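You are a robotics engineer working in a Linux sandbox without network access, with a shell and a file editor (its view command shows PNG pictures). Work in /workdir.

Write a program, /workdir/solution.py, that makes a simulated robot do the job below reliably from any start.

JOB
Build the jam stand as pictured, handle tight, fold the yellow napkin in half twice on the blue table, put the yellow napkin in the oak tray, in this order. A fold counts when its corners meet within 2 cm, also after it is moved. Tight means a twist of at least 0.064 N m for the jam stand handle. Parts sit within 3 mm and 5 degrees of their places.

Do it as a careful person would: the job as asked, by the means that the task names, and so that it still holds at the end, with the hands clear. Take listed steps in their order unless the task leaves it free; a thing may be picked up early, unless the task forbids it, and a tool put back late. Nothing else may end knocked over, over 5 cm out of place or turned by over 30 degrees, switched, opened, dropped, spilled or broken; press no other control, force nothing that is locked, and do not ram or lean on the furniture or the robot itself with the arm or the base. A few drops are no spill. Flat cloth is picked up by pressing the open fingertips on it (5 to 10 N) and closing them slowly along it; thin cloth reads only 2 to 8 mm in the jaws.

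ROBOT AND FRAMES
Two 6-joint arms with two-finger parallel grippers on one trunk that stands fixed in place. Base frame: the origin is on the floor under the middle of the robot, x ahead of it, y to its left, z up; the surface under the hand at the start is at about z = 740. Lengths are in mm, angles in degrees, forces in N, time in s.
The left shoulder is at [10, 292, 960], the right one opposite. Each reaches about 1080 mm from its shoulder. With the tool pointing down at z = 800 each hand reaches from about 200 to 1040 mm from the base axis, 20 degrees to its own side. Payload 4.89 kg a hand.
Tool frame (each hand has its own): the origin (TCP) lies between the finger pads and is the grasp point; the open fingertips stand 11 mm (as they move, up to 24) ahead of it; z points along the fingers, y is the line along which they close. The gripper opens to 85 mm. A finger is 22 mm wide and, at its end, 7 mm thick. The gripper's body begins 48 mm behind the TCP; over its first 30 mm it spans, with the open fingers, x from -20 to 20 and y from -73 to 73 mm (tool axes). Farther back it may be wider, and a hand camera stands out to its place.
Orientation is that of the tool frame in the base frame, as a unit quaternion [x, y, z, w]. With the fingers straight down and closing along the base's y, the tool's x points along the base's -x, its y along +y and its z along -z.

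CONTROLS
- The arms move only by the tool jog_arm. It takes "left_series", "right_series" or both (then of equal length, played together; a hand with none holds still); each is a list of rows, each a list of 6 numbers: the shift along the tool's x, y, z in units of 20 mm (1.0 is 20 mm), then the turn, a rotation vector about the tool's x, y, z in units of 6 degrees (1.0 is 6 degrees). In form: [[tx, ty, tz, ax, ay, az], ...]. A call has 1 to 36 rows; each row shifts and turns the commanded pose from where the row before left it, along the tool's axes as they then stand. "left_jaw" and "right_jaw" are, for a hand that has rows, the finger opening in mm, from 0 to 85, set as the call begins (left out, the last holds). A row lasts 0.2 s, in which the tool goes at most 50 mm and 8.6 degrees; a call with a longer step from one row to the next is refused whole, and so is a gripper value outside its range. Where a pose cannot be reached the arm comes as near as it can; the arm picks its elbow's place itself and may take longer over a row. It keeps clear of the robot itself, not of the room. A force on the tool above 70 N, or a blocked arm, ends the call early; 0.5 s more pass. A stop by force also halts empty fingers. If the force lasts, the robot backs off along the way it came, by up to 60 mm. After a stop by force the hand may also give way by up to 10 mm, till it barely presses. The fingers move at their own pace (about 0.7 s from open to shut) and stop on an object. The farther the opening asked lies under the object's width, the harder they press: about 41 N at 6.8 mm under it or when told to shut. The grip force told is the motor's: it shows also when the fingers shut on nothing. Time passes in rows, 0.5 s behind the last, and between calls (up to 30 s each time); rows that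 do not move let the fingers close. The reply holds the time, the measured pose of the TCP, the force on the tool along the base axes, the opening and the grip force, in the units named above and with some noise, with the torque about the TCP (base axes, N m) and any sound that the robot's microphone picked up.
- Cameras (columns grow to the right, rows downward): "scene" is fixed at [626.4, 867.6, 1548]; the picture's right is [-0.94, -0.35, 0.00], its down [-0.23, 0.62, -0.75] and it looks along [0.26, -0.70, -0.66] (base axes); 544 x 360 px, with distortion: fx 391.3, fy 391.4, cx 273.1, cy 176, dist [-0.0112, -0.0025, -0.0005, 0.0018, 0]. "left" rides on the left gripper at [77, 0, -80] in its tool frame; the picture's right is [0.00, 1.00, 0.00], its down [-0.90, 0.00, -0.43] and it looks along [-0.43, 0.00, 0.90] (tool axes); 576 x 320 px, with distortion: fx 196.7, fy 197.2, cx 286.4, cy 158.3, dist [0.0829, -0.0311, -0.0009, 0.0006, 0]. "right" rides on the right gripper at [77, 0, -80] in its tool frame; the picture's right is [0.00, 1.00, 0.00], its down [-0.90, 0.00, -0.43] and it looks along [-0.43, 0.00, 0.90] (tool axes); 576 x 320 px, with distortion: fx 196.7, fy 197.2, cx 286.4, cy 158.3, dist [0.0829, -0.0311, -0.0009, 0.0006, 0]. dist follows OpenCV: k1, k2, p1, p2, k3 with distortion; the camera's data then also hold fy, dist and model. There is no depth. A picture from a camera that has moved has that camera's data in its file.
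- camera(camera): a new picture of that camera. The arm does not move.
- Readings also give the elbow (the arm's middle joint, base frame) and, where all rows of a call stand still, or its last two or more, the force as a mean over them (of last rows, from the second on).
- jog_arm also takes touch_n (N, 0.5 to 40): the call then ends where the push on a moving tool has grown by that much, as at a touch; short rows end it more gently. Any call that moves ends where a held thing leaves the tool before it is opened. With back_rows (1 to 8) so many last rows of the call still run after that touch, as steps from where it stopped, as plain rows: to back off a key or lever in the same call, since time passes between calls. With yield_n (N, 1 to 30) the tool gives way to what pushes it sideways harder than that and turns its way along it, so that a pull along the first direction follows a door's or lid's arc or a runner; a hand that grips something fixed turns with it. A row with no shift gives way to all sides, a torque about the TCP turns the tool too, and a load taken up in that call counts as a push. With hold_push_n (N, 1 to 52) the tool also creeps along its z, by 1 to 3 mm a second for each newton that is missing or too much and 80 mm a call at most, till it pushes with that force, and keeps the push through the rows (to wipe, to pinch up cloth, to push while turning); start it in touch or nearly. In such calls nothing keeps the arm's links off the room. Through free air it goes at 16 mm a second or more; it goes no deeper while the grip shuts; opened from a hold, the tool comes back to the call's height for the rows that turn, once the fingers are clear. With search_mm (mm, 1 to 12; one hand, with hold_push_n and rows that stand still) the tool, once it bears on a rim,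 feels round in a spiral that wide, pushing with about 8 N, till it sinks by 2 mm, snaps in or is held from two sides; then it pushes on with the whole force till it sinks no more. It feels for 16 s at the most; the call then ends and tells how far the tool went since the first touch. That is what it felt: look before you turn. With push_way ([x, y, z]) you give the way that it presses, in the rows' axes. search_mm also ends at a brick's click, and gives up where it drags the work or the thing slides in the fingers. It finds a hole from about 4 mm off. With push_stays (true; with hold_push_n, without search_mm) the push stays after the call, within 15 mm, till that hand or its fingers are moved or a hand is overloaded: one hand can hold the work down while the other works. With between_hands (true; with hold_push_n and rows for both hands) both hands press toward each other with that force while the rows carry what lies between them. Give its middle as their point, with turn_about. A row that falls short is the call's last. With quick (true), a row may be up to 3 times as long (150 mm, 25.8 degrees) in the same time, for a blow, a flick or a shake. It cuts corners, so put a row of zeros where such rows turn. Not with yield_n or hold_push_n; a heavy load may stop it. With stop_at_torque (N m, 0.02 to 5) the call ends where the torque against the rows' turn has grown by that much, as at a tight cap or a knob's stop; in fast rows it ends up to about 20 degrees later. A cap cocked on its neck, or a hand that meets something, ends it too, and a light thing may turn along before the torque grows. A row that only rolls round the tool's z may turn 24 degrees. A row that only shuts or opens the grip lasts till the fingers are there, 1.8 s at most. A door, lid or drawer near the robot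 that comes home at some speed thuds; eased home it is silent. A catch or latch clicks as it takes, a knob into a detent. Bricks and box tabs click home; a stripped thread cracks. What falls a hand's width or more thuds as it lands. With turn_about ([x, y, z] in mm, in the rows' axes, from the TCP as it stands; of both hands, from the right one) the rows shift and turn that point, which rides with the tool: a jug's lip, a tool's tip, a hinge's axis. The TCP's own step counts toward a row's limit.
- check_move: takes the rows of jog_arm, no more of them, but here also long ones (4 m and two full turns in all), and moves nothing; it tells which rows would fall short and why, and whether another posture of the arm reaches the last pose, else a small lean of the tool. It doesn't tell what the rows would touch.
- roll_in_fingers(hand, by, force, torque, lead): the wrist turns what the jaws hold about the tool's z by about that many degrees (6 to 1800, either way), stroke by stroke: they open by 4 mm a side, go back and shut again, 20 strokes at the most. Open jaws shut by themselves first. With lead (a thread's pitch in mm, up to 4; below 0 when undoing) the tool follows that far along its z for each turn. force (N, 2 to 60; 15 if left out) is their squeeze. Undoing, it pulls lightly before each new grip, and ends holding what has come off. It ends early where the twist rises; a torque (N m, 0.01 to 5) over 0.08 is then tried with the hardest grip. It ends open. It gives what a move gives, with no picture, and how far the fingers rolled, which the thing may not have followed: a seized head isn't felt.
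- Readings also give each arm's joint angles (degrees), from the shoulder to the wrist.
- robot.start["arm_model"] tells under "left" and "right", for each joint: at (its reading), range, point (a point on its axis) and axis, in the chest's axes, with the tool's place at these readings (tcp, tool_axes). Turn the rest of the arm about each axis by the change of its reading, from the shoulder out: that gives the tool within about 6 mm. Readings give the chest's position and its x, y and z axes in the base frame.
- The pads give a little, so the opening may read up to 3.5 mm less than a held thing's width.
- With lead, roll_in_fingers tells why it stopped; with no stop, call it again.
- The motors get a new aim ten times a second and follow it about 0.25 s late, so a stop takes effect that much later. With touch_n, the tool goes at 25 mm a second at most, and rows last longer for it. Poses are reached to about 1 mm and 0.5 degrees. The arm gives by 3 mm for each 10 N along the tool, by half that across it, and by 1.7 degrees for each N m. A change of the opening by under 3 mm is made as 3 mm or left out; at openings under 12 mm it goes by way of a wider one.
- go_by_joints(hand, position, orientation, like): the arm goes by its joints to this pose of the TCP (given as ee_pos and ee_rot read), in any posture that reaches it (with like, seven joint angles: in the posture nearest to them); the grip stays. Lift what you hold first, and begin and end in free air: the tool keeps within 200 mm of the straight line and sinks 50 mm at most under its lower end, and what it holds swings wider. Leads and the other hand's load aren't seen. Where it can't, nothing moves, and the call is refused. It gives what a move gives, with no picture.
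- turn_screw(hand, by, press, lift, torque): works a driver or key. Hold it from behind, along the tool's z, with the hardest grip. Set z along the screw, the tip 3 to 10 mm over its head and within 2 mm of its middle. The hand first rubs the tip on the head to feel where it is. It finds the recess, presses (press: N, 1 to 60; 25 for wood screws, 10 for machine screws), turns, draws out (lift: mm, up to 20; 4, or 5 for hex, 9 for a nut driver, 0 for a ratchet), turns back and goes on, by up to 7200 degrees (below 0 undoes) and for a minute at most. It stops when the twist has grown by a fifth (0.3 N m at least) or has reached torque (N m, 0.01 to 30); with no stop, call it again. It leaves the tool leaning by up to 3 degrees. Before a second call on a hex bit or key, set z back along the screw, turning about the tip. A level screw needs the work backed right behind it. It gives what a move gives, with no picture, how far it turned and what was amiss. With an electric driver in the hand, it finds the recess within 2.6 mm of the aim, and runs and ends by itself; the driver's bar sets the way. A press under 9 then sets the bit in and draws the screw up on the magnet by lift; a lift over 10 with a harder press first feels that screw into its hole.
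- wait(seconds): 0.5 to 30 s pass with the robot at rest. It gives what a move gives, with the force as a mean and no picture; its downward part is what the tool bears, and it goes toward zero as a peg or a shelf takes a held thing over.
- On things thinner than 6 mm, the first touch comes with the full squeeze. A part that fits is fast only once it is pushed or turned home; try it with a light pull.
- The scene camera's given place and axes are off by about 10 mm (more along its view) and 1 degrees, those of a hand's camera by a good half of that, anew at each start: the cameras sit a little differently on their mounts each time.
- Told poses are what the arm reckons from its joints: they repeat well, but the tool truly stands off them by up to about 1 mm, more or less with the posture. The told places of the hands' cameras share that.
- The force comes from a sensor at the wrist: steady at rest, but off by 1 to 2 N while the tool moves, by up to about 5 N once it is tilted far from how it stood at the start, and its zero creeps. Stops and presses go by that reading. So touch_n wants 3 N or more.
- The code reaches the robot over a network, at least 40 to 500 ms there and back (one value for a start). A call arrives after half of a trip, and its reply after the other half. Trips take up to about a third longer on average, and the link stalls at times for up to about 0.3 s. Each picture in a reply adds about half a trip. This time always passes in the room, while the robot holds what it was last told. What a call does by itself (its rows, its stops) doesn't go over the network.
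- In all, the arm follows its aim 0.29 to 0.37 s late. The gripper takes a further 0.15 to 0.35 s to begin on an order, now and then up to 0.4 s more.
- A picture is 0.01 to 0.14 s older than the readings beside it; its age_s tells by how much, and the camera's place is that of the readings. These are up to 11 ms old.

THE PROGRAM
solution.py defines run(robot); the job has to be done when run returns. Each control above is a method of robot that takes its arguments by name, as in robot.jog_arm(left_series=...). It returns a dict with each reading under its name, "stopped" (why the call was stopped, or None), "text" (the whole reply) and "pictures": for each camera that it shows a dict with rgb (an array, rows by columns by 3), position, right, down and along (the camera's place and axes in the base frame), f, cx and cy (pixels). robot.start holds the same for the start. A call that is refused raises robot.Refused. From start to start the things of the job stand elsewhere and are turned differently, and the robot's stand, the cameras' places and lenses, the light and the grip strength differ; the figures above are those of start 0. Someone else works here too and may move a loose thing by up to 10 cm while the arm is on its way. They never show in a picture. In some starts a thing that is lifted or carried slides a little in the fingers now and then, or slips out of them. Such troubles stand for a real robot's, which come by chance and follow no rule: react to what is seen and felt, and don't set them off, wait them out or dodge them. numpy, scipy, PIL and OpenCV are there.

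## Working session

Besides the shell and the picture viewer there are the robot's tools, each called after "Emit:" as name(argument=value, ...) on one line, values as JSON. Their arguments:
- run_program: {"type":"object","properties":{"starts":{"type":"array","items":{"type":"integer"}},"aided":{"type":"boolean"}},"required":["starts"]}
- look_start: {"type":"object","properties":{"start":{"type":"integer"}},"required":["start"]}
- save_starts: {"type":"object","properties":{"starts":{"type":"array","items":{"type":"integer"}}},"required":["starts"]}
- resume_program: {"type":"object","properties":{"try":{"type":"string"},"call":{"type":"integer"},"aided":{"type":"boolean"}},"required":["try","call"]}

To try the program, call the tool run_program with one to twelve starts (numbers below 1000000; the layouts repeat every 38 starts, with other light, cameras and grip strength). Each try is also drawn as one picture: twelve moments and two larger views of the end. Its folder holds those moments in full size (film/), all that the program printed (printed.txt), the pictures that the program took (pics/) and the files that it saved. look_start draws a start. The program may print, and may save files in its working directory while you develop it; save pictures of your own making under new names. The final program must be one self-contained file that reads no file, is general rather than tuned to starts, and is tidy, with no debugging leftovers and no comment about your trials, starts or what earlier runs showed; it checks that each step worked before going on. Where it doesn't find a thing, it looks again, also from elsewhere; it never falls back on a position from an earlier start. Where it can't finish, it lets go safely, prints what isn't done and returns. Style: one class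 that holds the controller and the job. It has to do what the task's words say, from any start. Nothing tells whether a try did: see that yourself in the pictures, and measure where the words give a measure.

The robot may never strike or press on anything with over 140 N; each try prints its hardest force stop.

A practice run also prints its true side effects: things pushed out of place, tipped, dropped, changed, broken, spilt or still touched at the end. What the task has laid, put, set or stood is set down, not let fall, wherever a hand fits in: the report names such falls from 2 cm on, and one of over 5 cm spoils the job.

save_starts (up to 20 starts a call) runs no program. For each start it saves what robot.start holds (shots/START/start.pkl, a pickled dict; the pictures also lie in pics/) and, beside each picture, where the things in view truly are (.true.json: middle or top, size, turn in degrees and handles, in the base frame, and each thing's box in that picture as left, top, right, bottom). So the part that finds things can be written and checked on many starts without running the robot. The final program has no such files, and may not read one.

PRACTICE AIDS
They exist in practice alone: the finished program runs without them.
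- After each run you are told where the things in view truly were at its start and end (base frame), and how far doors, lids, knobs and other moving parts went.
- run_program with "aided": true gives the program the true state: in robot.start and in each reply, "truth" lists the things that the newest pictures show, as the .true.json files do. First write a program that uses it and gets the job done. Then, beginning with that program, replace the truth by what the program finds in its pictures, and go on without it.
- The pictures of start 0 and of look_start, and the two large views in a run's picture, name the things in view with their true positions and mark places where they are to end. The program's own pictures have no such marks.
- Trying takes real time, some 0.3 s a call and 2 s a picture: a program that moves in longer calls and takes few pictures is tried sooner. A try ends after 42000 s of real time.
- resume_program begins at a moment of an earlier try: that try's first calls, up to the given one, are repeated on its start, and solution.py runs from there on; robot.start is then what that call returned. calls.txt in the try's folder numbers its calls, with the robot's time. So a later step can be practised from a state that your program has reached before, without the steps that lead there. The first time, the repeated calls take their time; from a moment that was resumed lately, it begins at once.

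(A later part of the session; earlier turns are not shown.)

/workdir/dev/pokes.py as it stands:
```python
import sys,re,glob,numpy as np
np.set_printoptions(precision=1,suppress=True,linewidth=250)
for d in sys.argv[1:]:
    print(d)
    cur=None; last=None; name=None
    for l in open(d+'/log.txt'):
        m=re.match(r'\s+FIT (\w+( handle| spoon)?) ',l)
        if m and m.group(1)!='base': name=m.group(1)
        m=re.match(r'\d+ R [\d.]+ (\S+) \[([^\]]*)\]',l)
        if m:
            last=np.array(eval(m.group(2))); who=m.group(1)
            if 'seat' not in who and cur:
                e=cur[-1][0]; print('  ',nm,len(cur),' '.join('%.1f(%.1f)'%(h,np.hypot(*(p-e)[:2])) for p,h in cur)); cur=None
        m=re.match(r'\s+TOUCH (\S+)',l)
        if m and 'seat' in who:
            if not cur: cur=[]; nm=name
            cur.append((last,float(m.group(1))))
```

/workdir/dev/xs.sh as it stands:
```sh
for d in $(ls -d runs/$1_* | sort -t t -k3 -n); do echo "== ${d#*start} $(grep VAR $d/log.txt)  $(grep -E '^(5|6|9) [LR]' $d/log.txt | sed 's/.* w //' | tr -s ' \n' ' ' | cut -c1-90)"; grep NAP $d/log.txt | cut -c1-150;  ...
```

Emit:
run_program(starts=[53,54,55,56,57,58,59,60,61,62,77,78], aided=true)

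```text
start 53: the program ran to its end; ended at 535 s after 188 calls; force stops 0; side effects: none; picture: runs/021_start53/film.png
truly, at the start (base frame, mm): jam stand base middle [682.0, -312.0, 755.0], turned -96.0 degrees; marmalade pot middle [802.0, -239.0, 770.0], turned -105.0 degrees; jam pot lid middle [896.0, -269.0, 754.0], turned -99.0 degrees; raspberry jam pot middle [788.0, -327.0, 770.0], turned -90.0 degrees; jam pot lid middle [889.0, -356.0, 754.0], turned -68.0 degrees; jam spoon middle [740.0, -459.0, 804.0], turned -78.0 degrees; jam spoon middle [791.0, -448.0, 804.0], turned -78.0 degrees; jam stand handle middle [1001.0, -247.0, 751.0], turned -144.0 degrees; yellow napkin middle [835.0, 25.0, 741.0], its own corners [[637.0, 177.0, 741.0], [679.0, -172.0, 741.0], [1034.0, -129.0, 741.0], [991.0, 221.0, 741.0]], 99% lying open; blue table top [960.0, 20.0, 740.0], turned -90.0 degrees; napkin tray top [900.0, 374.0, 745.0], turned -95.0 degrees; spoon block middle [766.0, -453.0, 751.0], turned -78.0 degrees
truly, at the end (base frame, mm): jam stand base middle [682.0, -312.0, 755.0], turned -96.0 degrees; marmalade pot middle [687.0, -259.0, 783.0], turned -157.0 degrees; jam pot lid middle [676.0, -364.0, 821.0], turned -60.0 degrees; raspberry jam pot middle [677.0, -365.0, 783.0], turned -51.0 degrees; jam pot lid middle [688.0, -259.0, 821.0], turned -119.0 degrees; jam spoon middle [713.0, -315.0, 804.0], turned -96.0 degrees; jam spoon middle [650.0, -308.0, 804.0], turned -96.0 degrees; jam stand handle middle [682.0, -312.0, 820.0], turned -44.0 degrees; yellow napkin middle [889.0, 392.0, 748.0], its own corners [[990.0, 450.0, 746.0], [985.0, 459.0, 748.0], [985.0, 460.0, 749.0], [986.0, 466.0, 747.0]],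 26% lying open; blue table top [960.0, 20.0, 740.0], turned -90.0 degrees; napkin tray top [900.0, 374.0, 745.0], turned -95.0 degrees; spoon block middle [766.0, -453.0, 751.0], turned -78.0 degrees; oak tray middle [900.0, 374.0, 757.0], turned -95.0 degrees
The jam stand is built, and the napkin lies folded in the tray.

start 54: the program ran to its end; ended at 509 s after 219 calls; force stops 0; side effects: none; picture: runs/021_start54/film.png
truly, at the start (base frame, mm): jam stand base middle [683.0, -274.0, 755.0], turned -93.0 degrees; marmalade pot middle [786.0, -234.0, 770.0], turned -109.0 degrees; jam pot lid middle [916.0, -218.0, 754.0], turned -70.0 degrees; raspberry jam pot middle [796.0, -322.0, 770.0], turned -83.0 degrees; jam pot lid middle [918.0, -398.0, 754.0], turned -77.0 degrees; jam spoon middle [718.0, -450.0, 804.0], turned -75.0 degrees; jam spoon middle [769.0, -437.0, 804.0], turned -75.0 degrees; jam stand handle middle [1022.0, -272.0, 751.0], turned -165.0 degrees; yellow napkin middle [835.0, 25.0, 741.0], its own corners [[637.0, 177.0, 741.0], [679.0, -172.0, 741.0], [1034.0, -129.0, 741.0], [991.0, 221.0, 741.0]], 99% lying open; blue table top [960.0, 20.0, 740.0], turned -90.0 degrees; napkin tray top [818.0, 412.0, 745.0], turned -97.0 degrees; spoon block middle [743.0, -443.0, 751.0], turned -75.0 degrees
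truly, at the end (base frame, mm): jam stand base middle [680.0, -273.0, 755.0], turned -90.0 degrees; marmalade pot middle [681.0, -220.0, 783.0], turned -155.0 degrees; jam pot lid middle [681.0, -220.0, 821.0], turned -115.0 degrees; raspberry jam pot middle [680.0, -327.0, 783.0], turned -38.0 degrees; jam pot lid middle [680.0, -326.0, 821.0], turned -9.0 degrees; jam spoon middle [747.0, -218.0, 746.0], turned -4.0 degrees; jam spoon middle [713.0, -274.0, 804.0], turned -90.0 degrees; jam stand handle middle [680.0, -273.0, 820.0], turned -40.0 degrees; yellow napkin middle [835.0, 25.0, 741.0], its own corners [[637.0, 177.0, 741.0], [679.0, -172.0, 741.0], [1034.0, -129.0, 741.0], [991.0, 221.0, 741.0]], 99% lying open; blue table top [960.0, 20.0, 740.0], turned -90.0 degrees; napkin tray top [818.0, 412.0, 745.0], turned -97.0 degrees; spoon block middle [743.0, -443.0, 751.0], turned -75.0 degrees; oak tray middle [818.0, 412.0, 757.0], turned -97.0 degrees
Not done: building the jam stand, the first fold, the second fold, laying the napkin in the tray (not found: base).

start 55: the program ran to its end; ended at 478 s after 180 calls; force stops 0; side effects: none; picture: runs/021_start55/film.png
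truly, at the start (base frame, mm): jam stand base middle [681.0, -295.0, 755.0], turned -83.0 degrees; marmalade pot middle [801.0, -239.0, 770.0], turned -105.0 degrees; jam pot lid middle [886.0, -245.0, 754.0], turned -109.0 degrees; raspberry jam pot middle [789.0, -332.0, 770.0], turned -89.0 degrees; jam pot lid middle [891.0, -327.0, 754.0], turned -93.0 degrees; jam spoon middle [742.0, -435.0, 804.0], turned -99.0 degrees; jam spoon middle [794.0, -443.0, 804.0], turned -99.0 degrees; jam stand handle middle [1007.0, -294.0, 751.0], turned 160.0 degrees; yellow napkin middle [835.0, 25.0, 741.0], its own corners [[637.0, 177.0, 741.0], [679.0, -172.0, 741.0], [1034.0, -129.0, 741.0], [991.0, 221.0, 741.0]], 99% lying open; blue table top [960.0, 20.0, 740.0], turned -90.0 degrees; napkin tray top [917.0, 377.0, 745.0], turned -81.0 degrees; spoon block middle [768.0, -439.0, 751.0], turned -99.0 degrees
truly, at the end (base frame, mm): jam stand base middle [681.0, -295.0, 755.0], turned -83.0 degrees; marmalade pot middle [674.0, -242.0, 783.0], turned -142.0 degrees; jam pot lid middle [675.0, -243.0, 821.0], turned -146.0 degrees; raspberry jam pot middle [687.0, -348.0, 783.0], turned -36.0 degrees; jam pot lid middle [688.0, -348.0, 821.0], turned -40.0 degrees; jam spoon middle [713.0, -291.0, 804.0], turned -82.0 degrees; jam spoon middle [649.0, -300.0, 804.0], turned -83.0 degrees; jam stand handle middle [681.0, -295.0, 820.0], turned -28.0 degrees; yellow napkin middle [911.0, 379.0, 749.0], its own corners [[982.0, 484.0, 747.0], [949.0, 356.0, 747.0], [982.0, 485.0, 748.0], [989.0, 487.0, 746.0]], 26% lying open; blue table top [960.0, 20.0, 740.0], turned -90.0 degrees; napkin tray top [917.0, 377.0, 745.0], turned -81.0 degrees; spoon block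 middle [768.0, -439.0, 751.0], turned -100.0 degrees; oak tray middle [917.0, 377.0, 757.0], turned -81.0 degrees
The jam stand is built, and the napkin lies folded in the tray.

start 56: the program ran to its end; ended at 66 s after 40 calls; force stops 0; side effects: none; picture: runs/021_start56/film.png
truly, at the start (base frame, mm): jam stand base middle [676.0, -293.0, 755.0], turned -97.0 degrees; marmalade pot middle [790.0, -244.0, 770.0], turned -105.0 degrees; jam pot lid middle [883.0, -211.0, 754.0], turned -63.0 degrees; raspberry jam pot middle [783.0, -337.0, 770.0], turned -78.0 degrees; jam pot lid middle [874.0, -348.0, 754.0], turned -112.0 degrees; jam spoon middle [866.0, -447.0, 804.0], turned -115.0 degrees; jam spoon middle [914.0, -469.0, 804.0], turned -115.0 degrees; jam stand handle middle [1001.0, -264.0, 751.0], turned -170.0 degrees; yellow napkin middle [835.0, 25.0, 741.0], its own corners [[637.0, 177.0, 741.0], [679.0, -172.0, 741.0], [1034.0, -129.0, 741.0], [991.0, 221.0, 741.0]], 99% lying open; blue table top [960.0, 20.0, 740.0], turned -90.0 degrees; napkin tray top [861.0, 430.0, 745.0], turned -93.0 degrees
truly, at the end (base frame, mm): jam stand base middle [676.0, -293.0, 755.0], turned -97.0 degrees; marmalade pot middle [790.0, -244.0, 770.0], turned -105.0 degrees; jam pot lid middle [883.0, -211.0, 754.0], turned -63.0 degrees; raspberry jam pot middle [783.0, -337.0, 770.0], turned -78.0 degrees; jam pot lid middle [874.0, -348.0, 754.0], turned -112.0 degrees; jam spoon middle [866.0, -447.0, 804.0], turned -115.0 degrees; jam spoon middle [914.0, -469.0, 804.0], turned -115.0 degrees; jam stand handle middle [1001.0, -264.0, 751.0], turned -170.0 degrees; yellow napkin middle [835.0, 25.0, 741.0],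 its own corners [[637.0, 177.0, 741.0], [679.0, -172.0, 741.0], [1034.0, -129.0, 741.0], [991.0, 221.0, 741.0]], 99% lying open; blue table top [960.0, 20.0, 740.0], turned -90.0 degrees; napkin tray top [861.0, 430.0, 745.0], turned -93.0 degrees; oak tray middle [861.0, 430.0, 757.0], turned -93.0 degrees; spoon block middle [890.0, -458.0, 751.0], turned -115.0 degrees
Not done: building the jam stand, the first fold, the second fold, laying the napkin in the tray (the right camera could not be calibrated on the napkin).

start 57: the program ran to its end; ended at 539 s after 213 calls; force stops 0; side effects: none; picture: runs/021_start57/film.png
truly, at the start (base frame, mm): jam stand base middle [685.0, -310.0, 755.0], turned -93.0 degrees; marmalade pot middle [808.0, -201.0, 770.0], turned -82.0 degrees; jam pot lid middle [899.0, -193.0, 754.0], turned -97.0 degrees; raspberry jam pot middle [792.0, -282.0, 770.0], turned -101.0 degrees; jam pot lid middle [896.0, -359.0, 754.0], turned -92.0 degrees; jam spoon middle [768.0, -445.0, 804.0], turned -90.0 degrees; jam spoon middle [820.0, -445.0, 804.0], turned -90.0 degrees; jam stand handle middle [1000.0, -255.0, 751.0], turned -169.0 degrees; yellow napkin middle [835.0, 25.0, 741.0], its own corners [[637.0, 177.0, 741.0], [679.0, -172.0, 741.0], [1034.0, -129.0, 741.0], [991.0, 221.0, 741.0]], 99% lying open; blue table top [960.0, 20.0, 740.0], turned -90.0 degrees; napkin tray top [800.0, 400.0, 745.0], turned -114.0 degrees; oak tray middle [800.0, 400.0, 757.0], turned -114.0 degrees; spoon block middle [794.0, -445.0, 751.0], turned -90.0 degrees
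truly, at the end (base frame, mm): jam stand base middle [685.0, -309.0, 755.0], turned -93.0 degrees; marmalade pot middle [688.0, -256.0, 783.0], turned -115.0 degrees; jam pot lid middle [682.0, -362.0, 821.0], turned -55.0 degrees; raspberry jam pot middle [683.0, -363.0, 783.0], turned -59.0 degrees; jam pot lid middle [689.0, -257.0, 821.0], turned -139.0 degrees; jam spoon middle [717.0, -312.0, 804.0], turned -109.0 degrees; jam spoon middle [653.0, -308.0, 804.0], turned -93.0 degrees; jam stand handle middle [685.0, -309.0, 820.0], turned -67.0 degrees; yellow napkin middle [801.0, 419.0, 748.0], its own corners [[913.0, 458.0, 748.0], [922.0, 433.0, 746.0], [918.0, 441.0, 747.0], [914.0, 458.0, 746.0]], 27% lying open; blue table top [960.0, 20.0, 740.0], turned -90.0 degrees; napkin tray top [800.0, 400.0, 745.0], turned -114.0 degrees; oak tray middle [800.0, 400.0, 757.0], turned -114.0 degrees; spoon block middle [794.0, -445.0, 751.0], turned -90.0 degrees
The jam stand is built, and the napkin lies folded in the tray.

start 58: the program ran to its end; ended at 308 s after 133 calls; force stops 0; side effects: none; picture: runs/021_start58/film.png
truly, at the start (base frame, mm): jam stand base middle [674.0, -304.0, 755.0], turned -84.0 degrees; marmalade pot middle [790.0, -214.0, 770.0], turned -81.0 degrees; jam pot lid middle [877.0, -287.0, 754.0], turned -96.0 degrees; raspberry jam pot middle [781.0, -313.0, 770.0], turned -88.0 degrees; jam pot lid middle [868.0, -368.0, 754.0], turned -96.0 degrees; jam spoon middle [824.0, -443.0, 804.0], turned -107.0 degrees; jam spoon middle [874.0, -459.0, 804.0], turned -107.0 degrees; jam stand handle middle [999.0, -288.0, 751.0], turned 161.0 degrees; yellow napkin middle [835.0, 25.0, 741.0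], its own corners [[637.0, 177.0, 741.0], [679.0, -172.0, 741.0], [1034.0, -129.0, 741.0], [991.0, 221.0, 741.0]], 99% lying open; blue table top [960.0, 20.0, 740.0], turned -90.0 degrees; napkin tray top [874.0, 410.0, 745.0], turned -108.0 degrees; spoon block middle [849.0, -451.0, 751.0], turned -107.0 degrees
truly, at the end (base frame, mm): jam stand base middle [674.0, -304.0, 755.0], turned -84.0 degrees; marmalade pot middle [790.0, -214.0, 770.0], turned -81.0 degrees; jam pot lid middle [877.0, -287.0, 754.0], turned -96.0 degrees; raspberry jam pot middle [781.0, -313.0, 770.0], turned -88.0 degrees; jam pot lid middle [868.0, -368.0, 754.0], turned -96.0 degrees; jam spoon middle [824.0, -443.0, 804.0], turned -107.0 degrees; jam spoon middle [874.0, -459.0, 804.0], turned -107.0 degrees; jam stand handle middle [993.0, -277.0, 751.0], turned -36.0 degrees; yellow napkin middle [835.0, 25.0, 741.0], its own corners [[637.0, 177.0, 741.0], [679.0, -172.0, 741.0], [1034.0, -129.0, 741.0], [991.0, 221.0, 741.0]], 99% lying open; blue table top [960.0, 20.0, 740.0], turned -90.0 degrees; napkin tray top [874.0, 410.0, 745.0], turned -108.0 degrees; spoon block middle [849.0, -451.0, 751.0], turned -107.0 degrees; oak tray middle [874.0, 410.0, 757.0], turned -108.0 degrees
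Not done: building the jam stand, the first fold, the second fold, laying the napkin in the tray (the base does not stay in its place).

start 59: the program ran to its end; ended at 479 s after 188 calls; force stops 0; side effects: none; picture: runs/021_start59/film.png
truly, at the start (base frame, mm): jam stand base middle [687.0, -285.0, 755.0], turned -90.0 degrees; marmalade pot middle [795.0, -232.0, 770.0], turned -98.0 degrees; jam pot lid middle [877.0, -202.0, 754.0], turned -101.0 degrees; raspberry jam pot middle [801.0, -328.0, 770.0], turned -104.0 degrees; jam pot lid middle [891.0, -363.0, 754.0], turned -89.0 degrees; jam spoon middle [859.0, -445.0, 804.0], turned -94.0 degrees; jam spoon middle [911.0, -449.0, 804.0], turned -94.0 degrees; jam stand handle middle [999.0, -300.0, 751.0], turned -152.0 degrees; yellow napkin middle [835.0, 25.0, 741.0], its own corners [[637.0, 177.0, 741.0], [679.0, -172.0, 741.0], [1034.0, -129.0, 741.0], [991.0, 221.0, 741.0]], 99% lying open; napkin tray top [861.0, 433.0, 745.0], turned -93.0 degrees; spoon block middle [885.0, -447.0, 751.0], turned -94.0 degrees; oak tray middle [861.0, 433.0, 757.0], turned -93.0 degrees
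truly, at the end (base frame, mm): jam stand base middle [688.0, -285.0, 755.0], turned -90.0 degrees; marmalade pot middle [688.0, -231.0, 783.0], turned -143.0 degrees; jam pot lid middle [688.0, -231.0, 821.0], turned -145.0 degrees; raspberry jam pot middle [688.0, -339.0, 783.0], turned -59.0 degrees; jam pot lid middle [689.0, -338.0, 821.0], turned -29.0 degrees; jam spoon middle [719.0, -285.0, 804.0], turned -90.0 degrees; jam spoon middle [656.0, -285.0, 804.0], turned -90.0 degrees; jam stand handle middle [688.0, -285.0, 820.0], turned -47.0 degrees; yellow napkin middle [853.0, 431.0, 750.0], its own corners [[942.0, 525.0, 747.0], [885.0, 405.0, 747.0], [944.0, 524.0, 747.0], [952.0, 524.0, 746.0]], 26% lying open; blue table top [960.0, 20.0, 740.0], turned -90.0 degrees; napkin tray top [861.0, 433.0, 745.0], turned -93.0 degrees; oak tray middle [861.0, 433.0, 757.0], turned -93.0 degrees; spoon block middle [885.0, -447.0, 751.0], turned -94.0 degrees
The jam stand is built, and the napkin lies folded in the tray.

start 60: the program ran to its end; ended at 455 s after 182 calls; force stops 0; side effects: none; picture: runs/021_start60/film.png
truly, at the start (base frame, mm): jam stand base middle [673.0, -327.0, 755.0], turned -88.0 degrees; marmalade pot middle [841.0, -190.0, 770.0], turned -82.0 degrees; jam pot lid middle [922.0, -282.0, 754.0], turned -94.0 degrees; raspberry jam pot middle [784.0, -272.0, 770.0], turned -84.0 degrees; jam pot lid middle [929.0, -372.0, 754.0], turned -78.0 degrees; jam spoon middle [861.0, -450.0, 804.0], turned -113.0 degrees; jam spoon middle [909.0, -471.0, 804.0], turned -113.0 degrees; jam stand handle middle [1013.0, -258.0, 751.0], turned -157.0 degrees; yellow napkin middle [835.0, 25.0, 741.0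], its own corners [[637.0, 177.0, 741.0], [679.0, -172.0, 741.0], [1034.0, -129.0, 741.0], [991.0, 221.0, 741.0]], 99% lying open; blue table top [960.0, 20.0, 740.0], turned -90.0 degrees; napkin tray top [877.0, 423.0, 745.0], turned -83.0 degrees; spoon block middle [885.0, -461.0, 751.0], turned -113.0 degrees
truly, at the end (base frame, mm): jam stand base middle [672.0, -327.0, 755.0], turned -95.0 degrees; marmalade pot middle [677.0, -273.0, 783.0], turned -131.0 degrees; jam pot lid middle [678.0, -274.0, 821.0], turned -143.0 degrees; raspberry jam pot middle [669.0, -380.0, 783.0], turned -45.0 degrees; jam pot lid middle [669.0, -381.0, 821.0], turned -8.0 degrees; jam spoon middle [704.0, -329.0, 804.0], turned -95.0 degrees; jam spoon middle [640.0, -324.0, 804.0], turned -95.0 degrees; jam stand handle middle [672.0, -327.0, 820.0], turned -45.0 degrees; yellow napkin middle [866.0, 425.0, 750.0], its own corners [[934.0, 527.0, 747.0], [951.0, 457.0, 768.0], [948.0, 513.0, 746.0], [943.0, 529.0, 746.0]], 26% lying open; blue table top [960.0, 20.0, 740.0], turned -90.0 degrees; napkin tray top [877.0, 423.0, 745.0], turned -83.0 degrees; oak tray middle [877.0, 423.0, 757.0], turned -83.0 degrees; spoon block middle [885.0, -461.0, 751.0], turned -113.0 degrees
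The jam stand is built, and the napkin lies folded in the tray.

start 61: the program ran to its end; ended at 813 s after 278 calls; force stops 0; side effects: jam spoon2 on the floor; picture: runs/021_start61/film.png
truly, at the start (base frame, mm): jam stand base middle [685.0, -300.0, 755.0], turned -86.0 degrees; marmalade pot middle [787.0, -220.0, 770.0], turned -102.0 degrees; jam pot lid middle [933.0, -283.0, 754.0], turned -102.0 degrees; raspberry jam pot middle [799.0, -309.0, 770.0], turned -100.0 degrees; jam pot lid middle [878.0, -363.0, 754.0], turned -97.0 degrees; jam spoon middle [901.0, -460.0, 804.0], turned -67.0 degrees; jam spoon middle [949.0, -439.0, 804.0], turned -67.0 degrees; jam stand handle middle [1011.0, -234.0, 751.0], turned -173.0 degrees; yellow napkin middle [835.0, 25.0, 741.0], its own corners [[637.0, 177.0, 741.0], [679.0, -172.0, 741.0], [1034.0, -129.0, 741.0], [991.0, 221.0, 741.0]], 99% lying open; blue table top [960.0, 20.0, 740.0], turned -90.0 degrees; napkin tray top [867.0, 418.0, 745.0], turned -91.0 degrees
truly, at the end (base frame, mm): jam stand base middle [685.0, -300.0, 755.0], turned -86.0 degrees; marmalade pot middle [681.0, -247.0, 783.0], turned -140.0 degrees; jam pot lid middle [688.0, -353.0, 821.0], turned -52.0 degrees; raspberry jam pot middle [689.0, -353.0, 783.0], turned -50.0 degrees; jam pot lid middle [681.0, -247.0, 821.0], turned -137.0 degrees; jam spoon middle [717.0, -298.0, 804.0], turned -85.0 degrees; jam spoon middle [344.0, -155.0, 6.0], turned -64.0 degrees; jam stand handle middle [685.0, -300.0, 820.0], turned -35.0 degrees; yellow napkin middle [835.0, 25.0, 741.0], its own corners [[637.0, 177.0, 741.0], [679.0, -172.0, 741.0], [1034.0, -129.0, 741.0], [991.0, 221.0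, 741.0]], 99% lying open; blue table top [960.0, 20.0, 740.0], turned -90.0 degrees; napkin tray top [867.0, 418.0, 745.0], turned -91.0 degrees; oak tray middle [867.0, 418.0, 757.0], turned -91.0 degrees
Not done: building the jam stand, the first fold, the second fold, laying the napkin in the tray (not found: spoon).

start 62: the program ran to its end; ended at 533 s after 186 calls; force stops 0; side effects: none; picture: runs/021_start62/film.png
truly, at the start (base frame, mm): jam stand base middle [676.0, -272.0, 755.0], turned -89.0 degrees; marmalade pot middle [817.0, -197.0, 770.0], turned -103.0 degrees; jam pot lid middle [920.0, -274.0, 754.0], turned -124.0 degrees; raspberry jam pot middle [780.0, -317.0, 770.0], turned -84.0 degrees; jam pot lid middle [947.0, -402.0, 754.0], turned -105.0 degrees; jam spoon middle [801.0, -457.0, 804.0], turned -104.0 degrees; jam spoon middle [852.0, -469.0, 804.0], turned -104.0 degrees; jam stand handle middle [1067.0, -205.0, 751.0], turned 175.0 degrees; yellow napkin middle [835.0, 25.0, 741.0], its own corners [[637.0, 177.0, 741.0], [679.0, -172.0, 741.0], [1034.0, -129.0, 741.0], [991.0, 221.0, 741.0]], 99% lying open; blue table top [960.0, 20.0, 740.0], turned -90.0 degrees; napkin tray top [902.0, 364.0, 745.0], turned -87.0 degrees; spoon block middle [827.0, -463.0, 751.0], turned -104.0 degrees
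truly, at the end (base frame, mm): jam stand base middle [676.0, -274.0, 755.0], turned -89.0 degrees; marmalade pot middle [675.0, -220.0, 783.0], turned -147.0 degrees; jam pot lid middle [675.0, -221.0, 821.0], turned -166.0 degrees; raspberry jam pot middle [677.0, -327.0, 783.0], turned -38.0 degrees; jam pot lid middle [677.0, -326.0, 821.0], turned -74.0 degrees; jam spoon middle [708.0, -273.0, 804.0], turned -89.0 degrees; jam spoon middle [644.0, -274.0, 804.0], turned -90.0 degrees; jam stand handle middle [676.0, -274.0, 820.0], turned -42.0 degrees; yellow napkin middle [890.0, 383.0, 749.0], its own corners [[979.0, 463.0, 747.0], [976.0, 462.0, 749.0], [977.0, 461.0, 750.0], [980.0, 464.0, 746.0]], 25% lying open; blue table top [960.0, 20.0, 740.0], turned -90.0 degrees; napkin tray top [902.0, 364.0, 745.0], turned -87.0 degrees; spoon block middle [827.0, -463.0, 751.0], turned -104.0 degrees; oak tray middle [902.0, 364.0, 757.0], turned -87.0 degrees
The jam stand is built, and the napkin lies folded in the tray.

start 77: the program ran to its end; ended at 488 s after 191 calls; force stops 0; side effects: none; picture: runs/021_start77/film.png
truly, at the start (base frame, mm): jam stand base middle [704.0, -285.0, 755.0], turned -93.0 degrees; marmalade pot middle [822.0, -205.0, 770.0], turned -96.0 degrees; jam pot lid middle [928.0, -221.0, 754.0], turned -99.0 degrees; raspberry jam pot middle [800.0, -281.0, 770.0], turned -88.0 degrees; jam pot lid middle [888.0, -361.0, 754.0], turned -81.0 degrees; jam spoon middle [851.0, -464.0, 804.0], turned -98.0 degrees; jam spoon middle [903.0, -471.0, 804.0], turned -98.0 degrees; jam stand handle middle [1040.0, -272.0, 751.0], turned -144.0 degrees; yellow napkin middle [835.0, 25.0, 741.0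], its own corners [[637.0, 177.0, 741.0], [679.0, -172.0, 741.0], [1034.0, -129.0, 741.0], [991.0, 221.0, 741.0]], 99% lying open; blue table top [960.0, 20.0, 740.0], turned -90.0 degrees; napkin tray top [812.0, 425.0, 745.0], turned -91.0 degrees
truly, at the end (base frame, mm): jam stand base middle [703.0, -284.0, 755.0], turned -93.0 degrees; marmalade pot middle [707.0, -231.0, 783.0], turned -129.0 degrees; jam pot lid middle [699.0, -337.0, 821.0], turned -57.0 degrees; raspberry jam pot middle [700.0, -337.0, 783.0], turned -48.0 degrees; jam pot lid middle [707.0, -232.0, 821.0], turned -131.0 degrees; jam spoon middle [735.0, -286.0, 804.0], turned -93.0 degrees; jam spoon middle [671.0, -282.0, 804.0], turned -93.0 degrees; jam stand handle middle [703.0, -284.0, 820.0], turned -33.0 degrees; yellow napkin middle [804.0, 424.0, 750.0], its own corners [[886.0, 519.0, 747.0], [849.0, 434.0, 747.0], [891.0, 519.0, 747.0], [897.0, 519.0, 746.0]], 26% lying open; blue table top [960.0, 20.0, 740.0], turned -90.0 degrees; napkin tray top [812.0, 425.0, 745.0], turned -91.0 degrees; oak tray middle [812.0, 425.0, 757.0], turned -91.0 degrees; spoon block middle [877.0, -468.0, 751.0], turned -98.0 degrees
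The jam stand is built, and the napkin lies folded in the tray.

start 78: the program ran to its end; ended at 566 s after 208 calls; force stops 0; side effects: none; picture: runs/021_start78/film.png
truly, at the start (base frame, mm): jam stand base middle [679.0, -274.0, 755.0], turned -85.0 degrees; marmalade pot middle [789.0, -224.0, 770.0], turned -117.0 degrees; jam pot lid middle [887.0, -236.0, 754.0], turned -77.0 degrees; raspberry jam pot middle [793.0, -317.0, 770.0], turned -100.0 degrees; jam pot lid middle [891.0, -385.0, 754.0], turned -96.0 degrees; jam spoon middle [757.0, -424.0, 804.0], turned -90.0 degrees; jam spoon middle [809.0, -424.0, 804.0], turned -90.0 degrees; jam stand handle middle [1080.0, -227.0, 751.0], turned -142.0 degrees; yellow napkin middle [835.0, 25.0, 741.0], its own corners [[637.0, 177.0, 741.0], [679.0, -172.0, 741.0], [1034.0, -129.0, 741.0], [991.0, 221.0, 741.0]], 99% lying open; blue table top [960.0, 20.0, 740.0], turned -90.0 degrees; napkin tray top [921.0, 396.0, 745.0], turned -102.0 degrees; spoon block middle [783.0, -424.0, 751.0], turned -90.0 degrees
truly, at the end (base frame, mm): jam stand base middle [678.0, -274.0, 755.0], turned -85.0 degrees; marmalade pot middle [674.0, -220.0, 783.0], turned -156.0 degrees; jam pot lid middle [674.0, -220.0, 821.0], turned -117.0 degrees; raspberry jam pot middle [684.0, -327.0, 783.0], turned -52.0 degrees; jam pot lid middle [684.0, -326.0, 821.0], turned -61.0 degrees; jam spoon middle [710.0, -271.0, 804.0], turned -85.0 degrees; jam spoon middle [646.0, -277.0, 804.0], turned -85.0 degrees; jam stand handle middle [678.0, -274.0, 820.0], turned -73.0 degrees; yellow napkin middle [921.0, 396.0, 750.0], its own corners [[1023.0, 463.0, 749.0], [969.0, 365.0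, 747.0], [1027.0, 464.0, 751.0], [1030.0, 474.0, 748.0]], 27% lying open; blue table top [960.0, 20.0, 740.0], turned -90.0 degrees; napkin tray top [921.0, 396.0, 745.0], turned -102.0 degrees; spoon block middle [783.0, -424.0, 751.0], turned -90.0 degrees
The jam stand is built, and the napkin lies folded in the tray.
```

```bash
cd /workdir; for d in runs/021_start*; do echo "== $d"; grep -E "HITCH|FAILED|REFUSED|NAP|TRAY" $d/log.txt | cut -c1-170; done; python dev/pokes.py runs/021_start* | cut -c1-200 | awk '/^runs/{printf "\n%s: ",$1; next} {n=($1=="lying")?$3:$2; printf "%s %s, ",substr(($1=="lying")?$2:$1,1,4),n}'
```

```text
== runs/021_start53
   NAP spread 502 AD 357 BC 358 [[637, 177, 741], [679, -172, 741], [1034, -129, 741], [991, 221, 741]] 751.0
   NAP spread 502 AD 357 BC 358 [[637, 177, 741], [679, -172, 741], [1034, -129, 741], [991, 221, 741]] 751.0
   NAP spread 366 AD 11 BC 12 [[596, 210, 741], [584, -148, 741], [587, -156, 733], [587, 203, 740]] 761.0
   NAP spread 15 AD 13 BC 6 [[592, 209, 741], [582, 198, 742], [582, 204, 742], [583, 200, 739]] 760.0
   NAP spread 15 AD 13 BC 6 [[592, 209, 741], [582, 198, 742], [582, 204, 742], [583, 200, 739]] 760.0
   TRAY [898.2 375.3 740.   -4.9] off [-1.8  1.3] yaw 0.1 z None tilt None
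   NAP spread 15 AD 12 BC 5 [[576, 270, 816], [565, 264, 824], [567, 269, 825], [566, 267, 822]] 825.0
   TRAY [897.9 375.6 740.   -4.8] off [-2.1  1.6] yaw 0.2 z None tilt None
   NAP spread 17 AD 17 BC 1 [[990, 450, 746], [985, 459, 748], [985, 460, 749], [986, 466, 747]] 764.0
== runs/021_start54
HITCH Hitch('the lid is not in the jaws')
HITCH Hitch('the spoon has slipped out')
HITCH Hitch('the fingers did not get round the spoon')
HITCH Hitch('not found: base')
HITCH Hitch('not found: base')
HITCH Hitch('not found: base')
HITCH Hitch('not found: base')
== runs/021_start55
   NAP spread 502 AD 357 BC 358 [[637, 177, 741], [679, -172, 741], [1034, -129, 741], [991, 221, 741]] 751.0
   NAP spread 502 AD 357 BC 358 [[637, 177, 741], [679, -172, 741], [1034, -129, 741], [991, 221, 741]] 751.0
   NAP spread 364 AD 6 BC 15 [[585, 192, 739], [607, -165, 742], [593, -160, 740], [585, 198, 738]] 762.0
   NAP spread 134 AD 6 BC 134 [[582, 186, 739], [708, 148, 742], [581, 190, 740], [582, 192, 738]] 772.0
   NAP spread 134 AD 6 BC 134 [[582, 186, 739], [708, 148, 742], [581, 190, 740], [582, 192, 738]] 772.0
   TRAY [917.5 378.5 740.    9.2] off [0.5 1.5] yaw 0.2 z None tilt None
   NAP spread 127 AD 8 BC 127 [[564, 251, 825], [640, 193, 745], [566, 256, 826], [567, 258, 825]] 826.0
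   TRAY [917.6 378.7 740.    9.1] off [0.6 1.7] yaw 0.1 z None tilt None
   NAP spread 137 AD 8 BC 133 [[982, 484, 747], [949, 356, 747], [982, 485, 748], [989, 487, 746]] 786.0
== runs/021_start56
HITCH Hitch('the right camera could not be calibrated on the napkin')
== runs/021_start57
HITCH Hitch('stopped in row 5 (right hand): the held thing left the tool; the commanded pose is now the measured one')
   NAP spread 502 AD 357 BC 358 [[637, 177, 741], [679, -172, 741], [1034, -129, 741], [991, 221, 741]] 751.0
   NAP spread 502 AD 357 BC 358 [[637, 177, 741], [679, -172, 741], [1034, -129, 741], [991, 221, 741]] 751.0
   NAP spread 360 AD 2 BC 4 [[588, 204, 740], [589, -154, 742], [588, -156, 739], [588, 202, 740]] 762.0
   NAP spread 12 AD 2 BC 4 [[582, 197, 739], [590, 203, 742], [586, 204, 743], [582, 195, 738]] 761.0
   NAP spread 12 AD 2 BC 4 [[582, 197, 739], [590, 203, 742], [586, 204, 743], [582, 195, 738]] 761.0
   TRAY [798.1 396.4 740.  -23.9] off [-1.9 -3.6] yaw 0.1 z None tilt None
   NAP spread 22 AD 2 BC 11 [[568, 263, 824], [582, 275, 817], [575, 272, 825], [567, 261, 824]] 825.0
   TRAY [797.9 396.5 740.  -23.8] off [-2.1 -3.5] yaw 0.2 z None tilt None
   NAP spread 27 AD 2 BC 9 [[913, 458, 748], [922, 433, 746], [918, 441, 747], [914, 458, 746]] 763.0
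   NAP spread 27 AD 2 BC 9 [[913, 458, 748], [922, 433, 746], [918, 441, 747], [914, 458, 746]] 763.0
== runs/021_start58
HITCH Hitch('the base does not stay in its place')
HITCH Hitch('the base does not stay in its place')
HITCH Hitch('the base does not stay in its place')
HITCH Hitch('the base does not stay in its place')
== runs/021_start59
   NAP spread 502 AD 357 BC 358 [[637, 177, 741], [679, -172, 741], [1034, -129, 741], [991, 221, 741]] 751.0
   NAP spread 502 AD 357 BC 358 [[637, 177, 741], [679, -172, 741], [1034, -129, 741], [991, 221, 741]] 751.0
   NAP spread 364 AD 5 BC 16 [[588, 193, 741], [608, -165, 741], [593, -160, 741], [587, 198, 740]] 762.0
   NAP spread 134 AD 6 BC 133 [[583, 186, 740], [709, 147, 742], [583, 189, 740], [583, 192, 738]] 778.0
   NAP spread 134 AD 6 BC 133 [[583, 186, 740], [709, 147, 742], [583, 189, 740], [583, 192, 738]] 778.0
   TRAY [862.6 434.2 740.   -3.4] off [1.6 1.2] yaw -0.4 z None tilt None
   NAP spread 126 AD 7 BC 126 [[567, 251, 823], [647, 190, 749], [568, 253, 824], [570, 257, 822]] 824.0
   TRAY [862.2 434.1 740.   -3.2] off [1.2 1.1] yaw -0.2 z None tilt None
   NAP spread 137 AD 10 BC 133 [[942, 525, 747], [885, 405, 747], [944, 524, 747], [952, 524, 746]] 778.0
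== runs/021_start60
   NAP spread 502 AD 357 BC 358 [[637, 177, 741], [679, -172, 741], [1034, -129, 741], [991, 221, 741]] 751.0
   NAP spread 502 AD 357 BC 358 [[637, 177, 741], [679, -172, 741], [1034, -129, 741], [991, 221, 741]] 751.0
   NAP spread 363 AD 5 BC 13 [[585, 193, 740], [606, -165, 742], [594, -161, 741], [584, 197, 738]] 761.0
   NAP spread 67 AD 6 BC 55 [[581, 184, 739], [642, 199, 762], [591, 198, 741], [581, 190, 738]] 768.0
   NAP spread 67 AD 6 BC 55 [[581, 184, 739], [642, 199, 762], [591, 198, 741], [581, 190, 738]] 768.0
   TRAY [876.4 424.2 740.    6.9] off [-0.6  1.2] yaw -0.1 z None tilt None
   NAP spread 65 AD 7 BC 55 [[561, 251, 825], [620, 230, 809], [575, 260, 818], [564, 257, 825]] 825.0
   TRAY [876.4 424.5 740.    7. ] off [-0.6  1.5] yaw 0.0 z None tilt None
   NAP spread 76 AD 9 BC 60 [[934, 527, 747], [951, 457, 768], [948, 513, 746], [943, 529, 746]] 771.0
== runs/021_start61
HITCH Hitch('stopped in row 23 (right hand): the held thing left the tool; the commanded pose is now the measured one')
HITCH Hitch('not found: spoon')
HITCH Hitch('not found: spoon')
HITCH Hitch('not found: base, spoon')
HITCH Hitch('not found: spoon')
HITCH Hitch('not found: spoon')
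HITCH Hitch('not found: base, spoon')
HITCH Hitch('not found: spoon')
HITCH Hitch('not found: spoon')
HITCH Hitch('not found: spoon')
HITCH Hitch('not found: spoon')
== runs/021_start62
   NAP spread 502 AD 357 BC 358 [[637, 177, 741], [679, -172, 741], [1034, -129, 741], [991, 221, 741]] 751.0
   NAP spread 502 AD 357 BC 358 [[637, 177, 741], [679, -172, 741], [1034, -129, 741], [991, 221, 741]] 751.0
   NAP spread 361 AD 3 BC 8 [[587, 206, 739], [585, -152, 740], [587, -155, 733], [587, 203, 738]] 761.0
   NAP spread 5 AD 3 BC 4 [[584, 203, 737], [584, 201, 739], [582, 204, 739], [584, 200, 736]] 765.0
   NAP spread 5 AD 3 BC 4 [[584, 203, 737], [584, 201, 739], [582, 204, 739], [584, 200, 736]] 765.0
   TRAY [901.  360.  740.    3.6] off [-1. -4.] yaw 0.6 z None tilt None
   NAP spread 5 AD 2 BC 5 [[571, 266, 822], [570, 265, 822], [570, 268, 826], [569, 265, 823]] 827.0
   TRAY [901.1 359.8 740.    3.7] off [-0.9 -4.2] yaw 0.7 z None tilt None
   NAP spread 6 AD 2 BC 2 [[979, 463, 747], [976, 462, 749], [977, 461, 750], [980, 464, 746]] 765.0
   NAP spread 6 AD 2 BC 2 [[979, 463, 747], [976, 462, 749], [977, 461, 750], [980, 464, 746]] 765.0
== runs/021_start77
   NAP spread 502 AD 357 BC 358 [[637, 177, 741], [679, -172, 741], [1034, -129, 741], [991, 221, 741]] 751.0
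   NAP spread 502 AD 357 BC 358 [[637, 177, 741], [679, -172, 741], [1034, -129, 741], [991, 221, 741]] 751.0
   NAP spread 364 AD 6 BC 17 [[586, 194, 741], [605, -164, 742], [589, -158, 739], [587, 200, 740]] 762.0
   NAP spread 94 AD 8 BC 93 [[583, 185, 739], [669, 155, 742], [583, 191, 739], [583, 193, 738]] 775.0
   NAP spread 94 AD 8 BC 93 [[583, 185, 739], [669, 155, 742], [583, 191, 739], [583, 193, 738]] 775.0
   TRAY [812.9 423.6 740.   -1.1] off [ 0.9 -1.4] yaw -0.1 z None tilt None
   NAP spread 88 AD 8 BC 88 [[565, 250, 824], [617, 205, 772], [568, 255, 825], [569, 257, 824]] 825.0
   TRAY [811.8 426.9 740.   -1.3] off [-0.2  1.9] yaw -0.3 z None tilt None
   NAP spread 98 AD 11 BC 95 [[886, 519, 747], [849, 434, 747], [891, 519, 747], [897, 519, 746]] 783.0
== runs/021_start78
HITCH Hitch('the raspberry is not in the jaws')
   NAP spread 502 AD 357 BC 358 [[637, 177, 741], [679, -172, 741], [1034, -129, 741], [991, 221, 741]] 751.0
   NAP spread 502 AD 357 BC 358 [[637, 177, 741], [679, -172, 741], [1034, -129, 741], [991, 221, 741]] 751.0
   NAP spread 360 AD 6 BC 13 [[593, 200, 741], [600, -159, 742], [588, -158, 737], [587, 201, 740]] 762.0
   NAP spread 118 AD 6 BC 118 [[588, 191, 741], [696, 166, 742], [581, 194, 741], [583, 194, 739]] 773.0
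   NAP spread 118 AD 6 BC 118 [[588, 191, 741], [696, 166, 742], [581, 194, 741], [583, 194, 739]] 773.0
   TRAY [921.1 393.4 740.  -12.2] off [ 0.1 -2.6] yaw -0.2 z None tilt None
   NAP spread 112 AD 7 BC 112 [[570, 254, 819], [641, 210, 757], [568, 260, 825], [568, 260, 823]] 825.0
   TRAY [921.  393.1 740.  -12.1] off [ 0.  -2.9] yaw -0.1 z None tilt None
   NAP spread 125 AD 13 BC 115 [[1023, 463, 749], [969, 365, 747], [1027, 464, 751], [1030, 474, 748]] 778.0

runs/021_start53: hand 1, marm 1, rasp 6, lid 1, lid 1, bloc 1, bloc 1, 
runs/021_start54: hand 1, marm 1, rasp 1, lid 1, lid 1, bloc 7, bloc 1, 
runs/021_start55: hand 1, marm 1, rasp 3, lid 1, lid 1, bloc 1, bloc 1, 
runs/021_start56: 
runs/021_start57: hand 1, marm 9, rasp 1, lid 1, lid 1, bloc 1, bloc 1, 
runs/021_start58: 
runs/021_start59: hand 3, marm 4, rasp 2, lid 1, lid 1, bloc 1, bloc 1, 
runs/021_start60: hand 1, marm 1, rasp 1, lid 1, lid 1, bloc 1, bloc 3, 
runs/021_start61: hand 1, marm 3, rasp 2, lid 2, lid 1, bloc 3, 
runs/021_start62: hand 1, marm 4, rasp 1, lid 1, lid 1, bloc 1, bloc 1, 
runs/021_start77: hand 1, marm 1, rasp 1, lid 1, lid 1, bloc 1, bloc 1, 
runs/021_start78: hand 3, marm 1, rasp 2, lid 1, lid 1, bloc 1, bloc 1, 
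```

```bash
cd /workdir; for s in 53 57 62 55 59 60 77 78; do echo "== $s"; grep -E "CLOTH" runs/021_start$s/log.txt | sed -n 3,4p | cut -c1-120; grep -E "R [0-9.]+ (pinch_up|fold_once)" runs/021_start$s/log.txt | tail -7 | cut -d' ' -f4- | sed 's/<fold_once//' | cut -c1-110; done; bash dev/xs.sh 020 | grep -A3 "VAR 42"
```

```text
== 53
   CLOTH (array([834.5,  24.1, 742. ]), 7.4, array([355.3, 345.3]), np.True_)
   CLOTH (array([835.2,  24. , 742. ]), 6.8, array([355.4, 347.8]), np.False_)
pinch_up [856.0, -130.9, 766.7] F [-0.1, 0.0, 0.2] w 42.0 0.1  
pinch_up [856.3, -130.8, 763.3] F [-1.1, 0.02, 5.71] w 42.3 1.1  
pinch_up [856.6, -130.5, 765.8] F [-0.24, 0.71, 8.43] w 7.7 1.3  
pinch_up [855.9, -130.7, 765.4] F [-1.11, 0.41, 8.58] w 2.1 21.8  
pinch_up [855.0, -132.7, 778.4] F [-0.2, -0.2, -0.5] w 2.1 21.5  
fold_once [574.3, -134.5, 950.9] F [0.7, 0.3, 0.2] w 2.1 21.5  
fold_once [758.1, -134.0, 770.5] F [0.2, -0.8, -0.7] w 2.1 21.9  
== 57
   CLOTH (array([836.7,  25.3, 742. ]), 6.9, array([357. , 346.6]), np.True_)
   CLOTH (array([836. ,  24.3, 742. ]), 6.7, array([356.1, 347.7]), np.False_)
pinch_up [856.5, -132.4, 766.3] F [0.1, 0.0, -0.3] w 42.2 0.0  
pinch_up [856.5, -132.0, 763.1] F [-1.04, -0.1, 6.28] w 42.9 2.1  
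pinch_up [856.3, -131.9, 765.2] F [-1.28, -0.05, 8.07] w 5.1 2.4  
pinch_up [856.2, -131.9, 765.1] F [-1.75, -0.08, 8.58] w 1.9 35.3  
pinch_up [855.0, -131.7, 778.4] F [0.2, 0.5, -0.1] w 1.9 35.6  
fold_once [576.1, -133.2, 951.5] F [0.7, 0.3, -0.8] w 1.9 35.6  
fold_once [761.8, -133.7, 771.4] F [1.9, 0.2, -1.2] w 1.9 35.7  
== 62
   CLOTH (array([834.6,  25.8, 742. ]), 6.8, array([355.6, 345.9]), np.True_)
   CLOTH (array([835.5,  22.9, 742. ]), 7.0, array([355.3, 348.4]), np.False_)
pinch_up [853.9, -131.2, 766.3] F [0.0, 0.8, 0.8] w 41.5 0.0  
pinch_up [854.2, -131.0, 763.5] F [-0.54, 0.18, 5.27] w 42.0 0.9  
pinch_up [854.5, -130.6, 765.4] F [-1.19, -0.14, 8.76] w 4.3 1.7  
pinch_up [854.3, -130.7, 765.4] F [-0.26, 0.36, 7.97] w 2.0 43.4  
pinch_up [853.6, -131.2, 778.7] F [0.0, 0.4, 0.4] w 2.0 43.1  
fold_once [574.0, -131.2, 950.9] F [0.6, -0.1, 0.8] w 2.0 43.2  
fold_once [758.8, -132.8, 771.5] F [0.0, 2.6, 0.4] w 2.0 42.8  
== 55
   CLOTH (array([832.3,  27.1, 742. ]), 7.1, array([354.3, 344.7]), np.True_)
   CLOTH (array([834.,  24., 742.]), 7.3, array([355.2, 349.1]), np.False_)
pinch_up [853.0, -129.8, 766.2] F [-0.4, 0.4, 0.4] w 41.9 0.1  
pinch_up [853.6, -129.6, 763.9] F [-0.9, 0.19, 6.19] w 42.2 1.6  
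pinch_up [853.8, -129.5, 766.0] F [0.39, 0.82, 8.3] w 5.9 0.1  
pinch_up [853.9, -129.6, 765.9] F [0.22, 0.96, 8.29] w 2.0 40.7  
pinch_up [851.0, -128.6, 778.1] F [0.0, 0.5, -0.5] w 2.0 40.2  
fold_once [572.7, -130.3, 950.8] F [0.2, 0.7, -0.2] w 2.0 40.3  
fold_once [757.9, -130.7, 772.5] F [-0.3, -0.4, 1.4] w 2.0 40.8  
== 59
   CLOTH (array([833.9,  25.2, 742. ]), 6.6, array([355.8, 345.8]), np.True_)
   CLOTH (array([835.9,  24.5, 742. ]), 7.2, array([355.6, 348.5]), np.False_)
pinch_up [853.1, -131.6, 766.5] F [0.2, -0.1, 1.2] w 41.7 0.1  
pinch_up [853.4, -131.1, 763.4] F [-0.15, 0.23, 3.8] w 42.0 0.5  
pinch_up [853.2, -131.1, 765.3] F [-0.76, 0.17, 8.03] w 6.5 1.5  
pinch_up [853.5, -130.9, 765.2] F [-0.36, 0.12, 7.64] w 2.0 33.1  
pinch_up [852.1, -132.3, 778.9] F [0.0, 0.5, 0.2] w 2.0 32.4  
fold_once [572.9, -132.2, 950.6] F [0.4, 0.4, 0.5] w 2.0 32.5  
fold_once [760.2, -131.9, 771.2] F [1.4, 0.0, 0.8] w 2.0 32.8  
== 60
   CLOTH (array([834. ,  24.6, 742. ]), 6.8, array([355.4, 345.3]), np.True_)
   CLOTH (array([835.7,  23.8, 742. ]), 7.4, array([355.3, 348.5]), np.False_)
pinch_up [852.4, -131.9, 766.2] F [-0.2, -0.6, 0.3] w 42.5 0.1  
pinch_up [852.9, -131.7, 764.2] F [-0.92, -0.82, 6.36] w 42.8 0.8  
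pinch_up [853.8, -131.7, 766.3] F [0.53, -0.02, 8.03] w 6.5 0.0  
pinch_up [853.5, -131.8, 766.2] F [0.17, -0.01, 8.31] w 2.0 35.4  
pinch_up [852.0, -131.9, 778.2] F [-0.4, -0.4, -0.1] w 2.0 35.6  
fold_once [574.1, -131.7, 952.0] F [0.5, 0.3, -0.5] w 2.0 35.7  
fold_once [758.4, -133.5, 771.3] F [-0.5, -1.0, 1.0] w 2.0 35.1  
== 77
   CLOTH (array([834.2,  24.7, 742. ]), 7.2, array([355.7, 346. ]), np.True_)
   CLOTH (array([835.2,  24.9, 742. ]), 6.8, array([355.4, 347.6]), np.False_)
pinch_up [854.1, -132.2, 766.4] F [0.7, 0.2, 0.5] w 42.0 0.0  
pinch_up [854.7, -131.8, 763.1] F [-0.22, 0.23, 6.09] w 42.0 1.2  
pinch_up [854.9, -132.0, 765.2] F [1.17, 1.22, 7.87] w 6.0 0.0  
pinch_up [854.7, -132.0, 765.1] F [0.94, 1.25, 8.9] w 2.0 39.8  
pinch_up [854.1, -132.4, 778.3] F [0.3, 0.7, 1.5] w 2.0 39.8  
fold_once [574.2, -133.8, 952.8] F [0.1, 0.4, 0.6] w 2.0 39.5  
fold_once [760.3, -132.9, 771.2] F [-0.1, 1.0, 1.6] w 2.0 39.9  
== 78
   CLOTH (array([833.3,  25.4, 742. ]), 6.8, array([354.3, 344.7]), np.True_)
   CLOTH (array([835.5,  25.1, 742. ]), 7.6, array([354.2, 347.3]), np.False_)
pinch_up [852.4, -131.2, 766.1] F [0.1, -0.3, 0.8] w 41.6 0.0  
pinch_up [852.5, -130.9, 763.0] F [-0.19, 0.33, 4.41] w 42.0 0.6  
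pinch_up [852.7, -130.8, 765.0] F [0.94, 1.06, 8.26] w 6.0 0.2  
pinch_up [852.5, -130.8, 764.9] F [-0.21, 0.38, 6.82] w 2.0 40.4  
pinch_up [852.0, -131.2, 779.3] F [0.1, 0.4, 0.3] w 2.0 40.5  
fold_once [573.9, -132.7, 951.0] F [0.8, 0.0, 0.2] w 2.0 41.0  
fold_once [757.1, -131.6, 771.6] F [-0.4, -0.7, 0.8] w 2.0 40.0  
== 4 VAR 42 9  2.0 33.9 2.0 25.0 2.0 33.7 2.0 25.1 24.8 0.0 
   NAP spread 361 AD 3 BC 8 [[583, 206, 736], [583, -153, 739], [585, -155, 732], [583, 203, 735]] 762.0
   NAP spread 3 AD 3 BC 2 [[582, 206, 736], [582, 203, 737], [581, 204, 738], [582, 203, 735]] 757.0
13 L 39.4 take_at_edge<fold_again [593.8, -137.1, 761.1] F [-0.7, 0.0, -2.1] w 62.1 0.1  
--
== 5 VAR 42 13  2.0 35.8 2.0 32.0 2.0 35.9 2.0 32.4 24.8 0.1 
   NAP spread 360 AD 2 BC 8 [[584, 206, 737], [582, -152, 739], [584, -154, 732], [583, 204, 736]] 762.0
   NAP spread 8 AD 2 BC 1 [[582, 208, 735], [578, 201, 735], [578, 202, 736], [582, 206, 734]] 756.0
13 L 42.9 take_at_edge<fold_again [594.0, -136.0, 762.4] F [-1.6, -0.9, 1.1] w 61.9 0.6  
--
== 6 VAR 42 20  2.0 30.4 2.0 32.8 2.0 29.9 2.0 33.0 24.9 0.1 
   NAP spread 360 AD 2 BC 8 [[584, 204, 737], [584, -154, 740], [585, -156, 732], [583, 202, 736]] 763.0
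   NAP spread 13 AD 2 BC 9 [[580, 203, 736], [585, 197, 747], [580, 205, 746], [579, 201, 736]] 765.0
13 L 40.5 take_at_edge<fold_again [594.2, -138.4, 760.6] F [2.1, -1.6, -3.8] w 62.4 1.2  
--
== 7 VAR 42 26  2.0 30.4 2.0 33.0 2.0 30.9 2.0 32.9 25.0 0.0 
   NAP spread 361 AD 3 BC 8 [[584, 206, 737], [582, -152, 739], [584, -155, 732], [584, 203, 736]] 762.0
   NAP spread 9 AD 3 BC 1 [[582, 210, 735], [579, 202, 735], [579, 203, 736], [582, 207, 734]] 757.0
13 L 36.6 take_at_edge<fold_again [593.9, -136.1, 760.0] F [-1.4, 0.4, -4.0] w 62.0 0.8  
```

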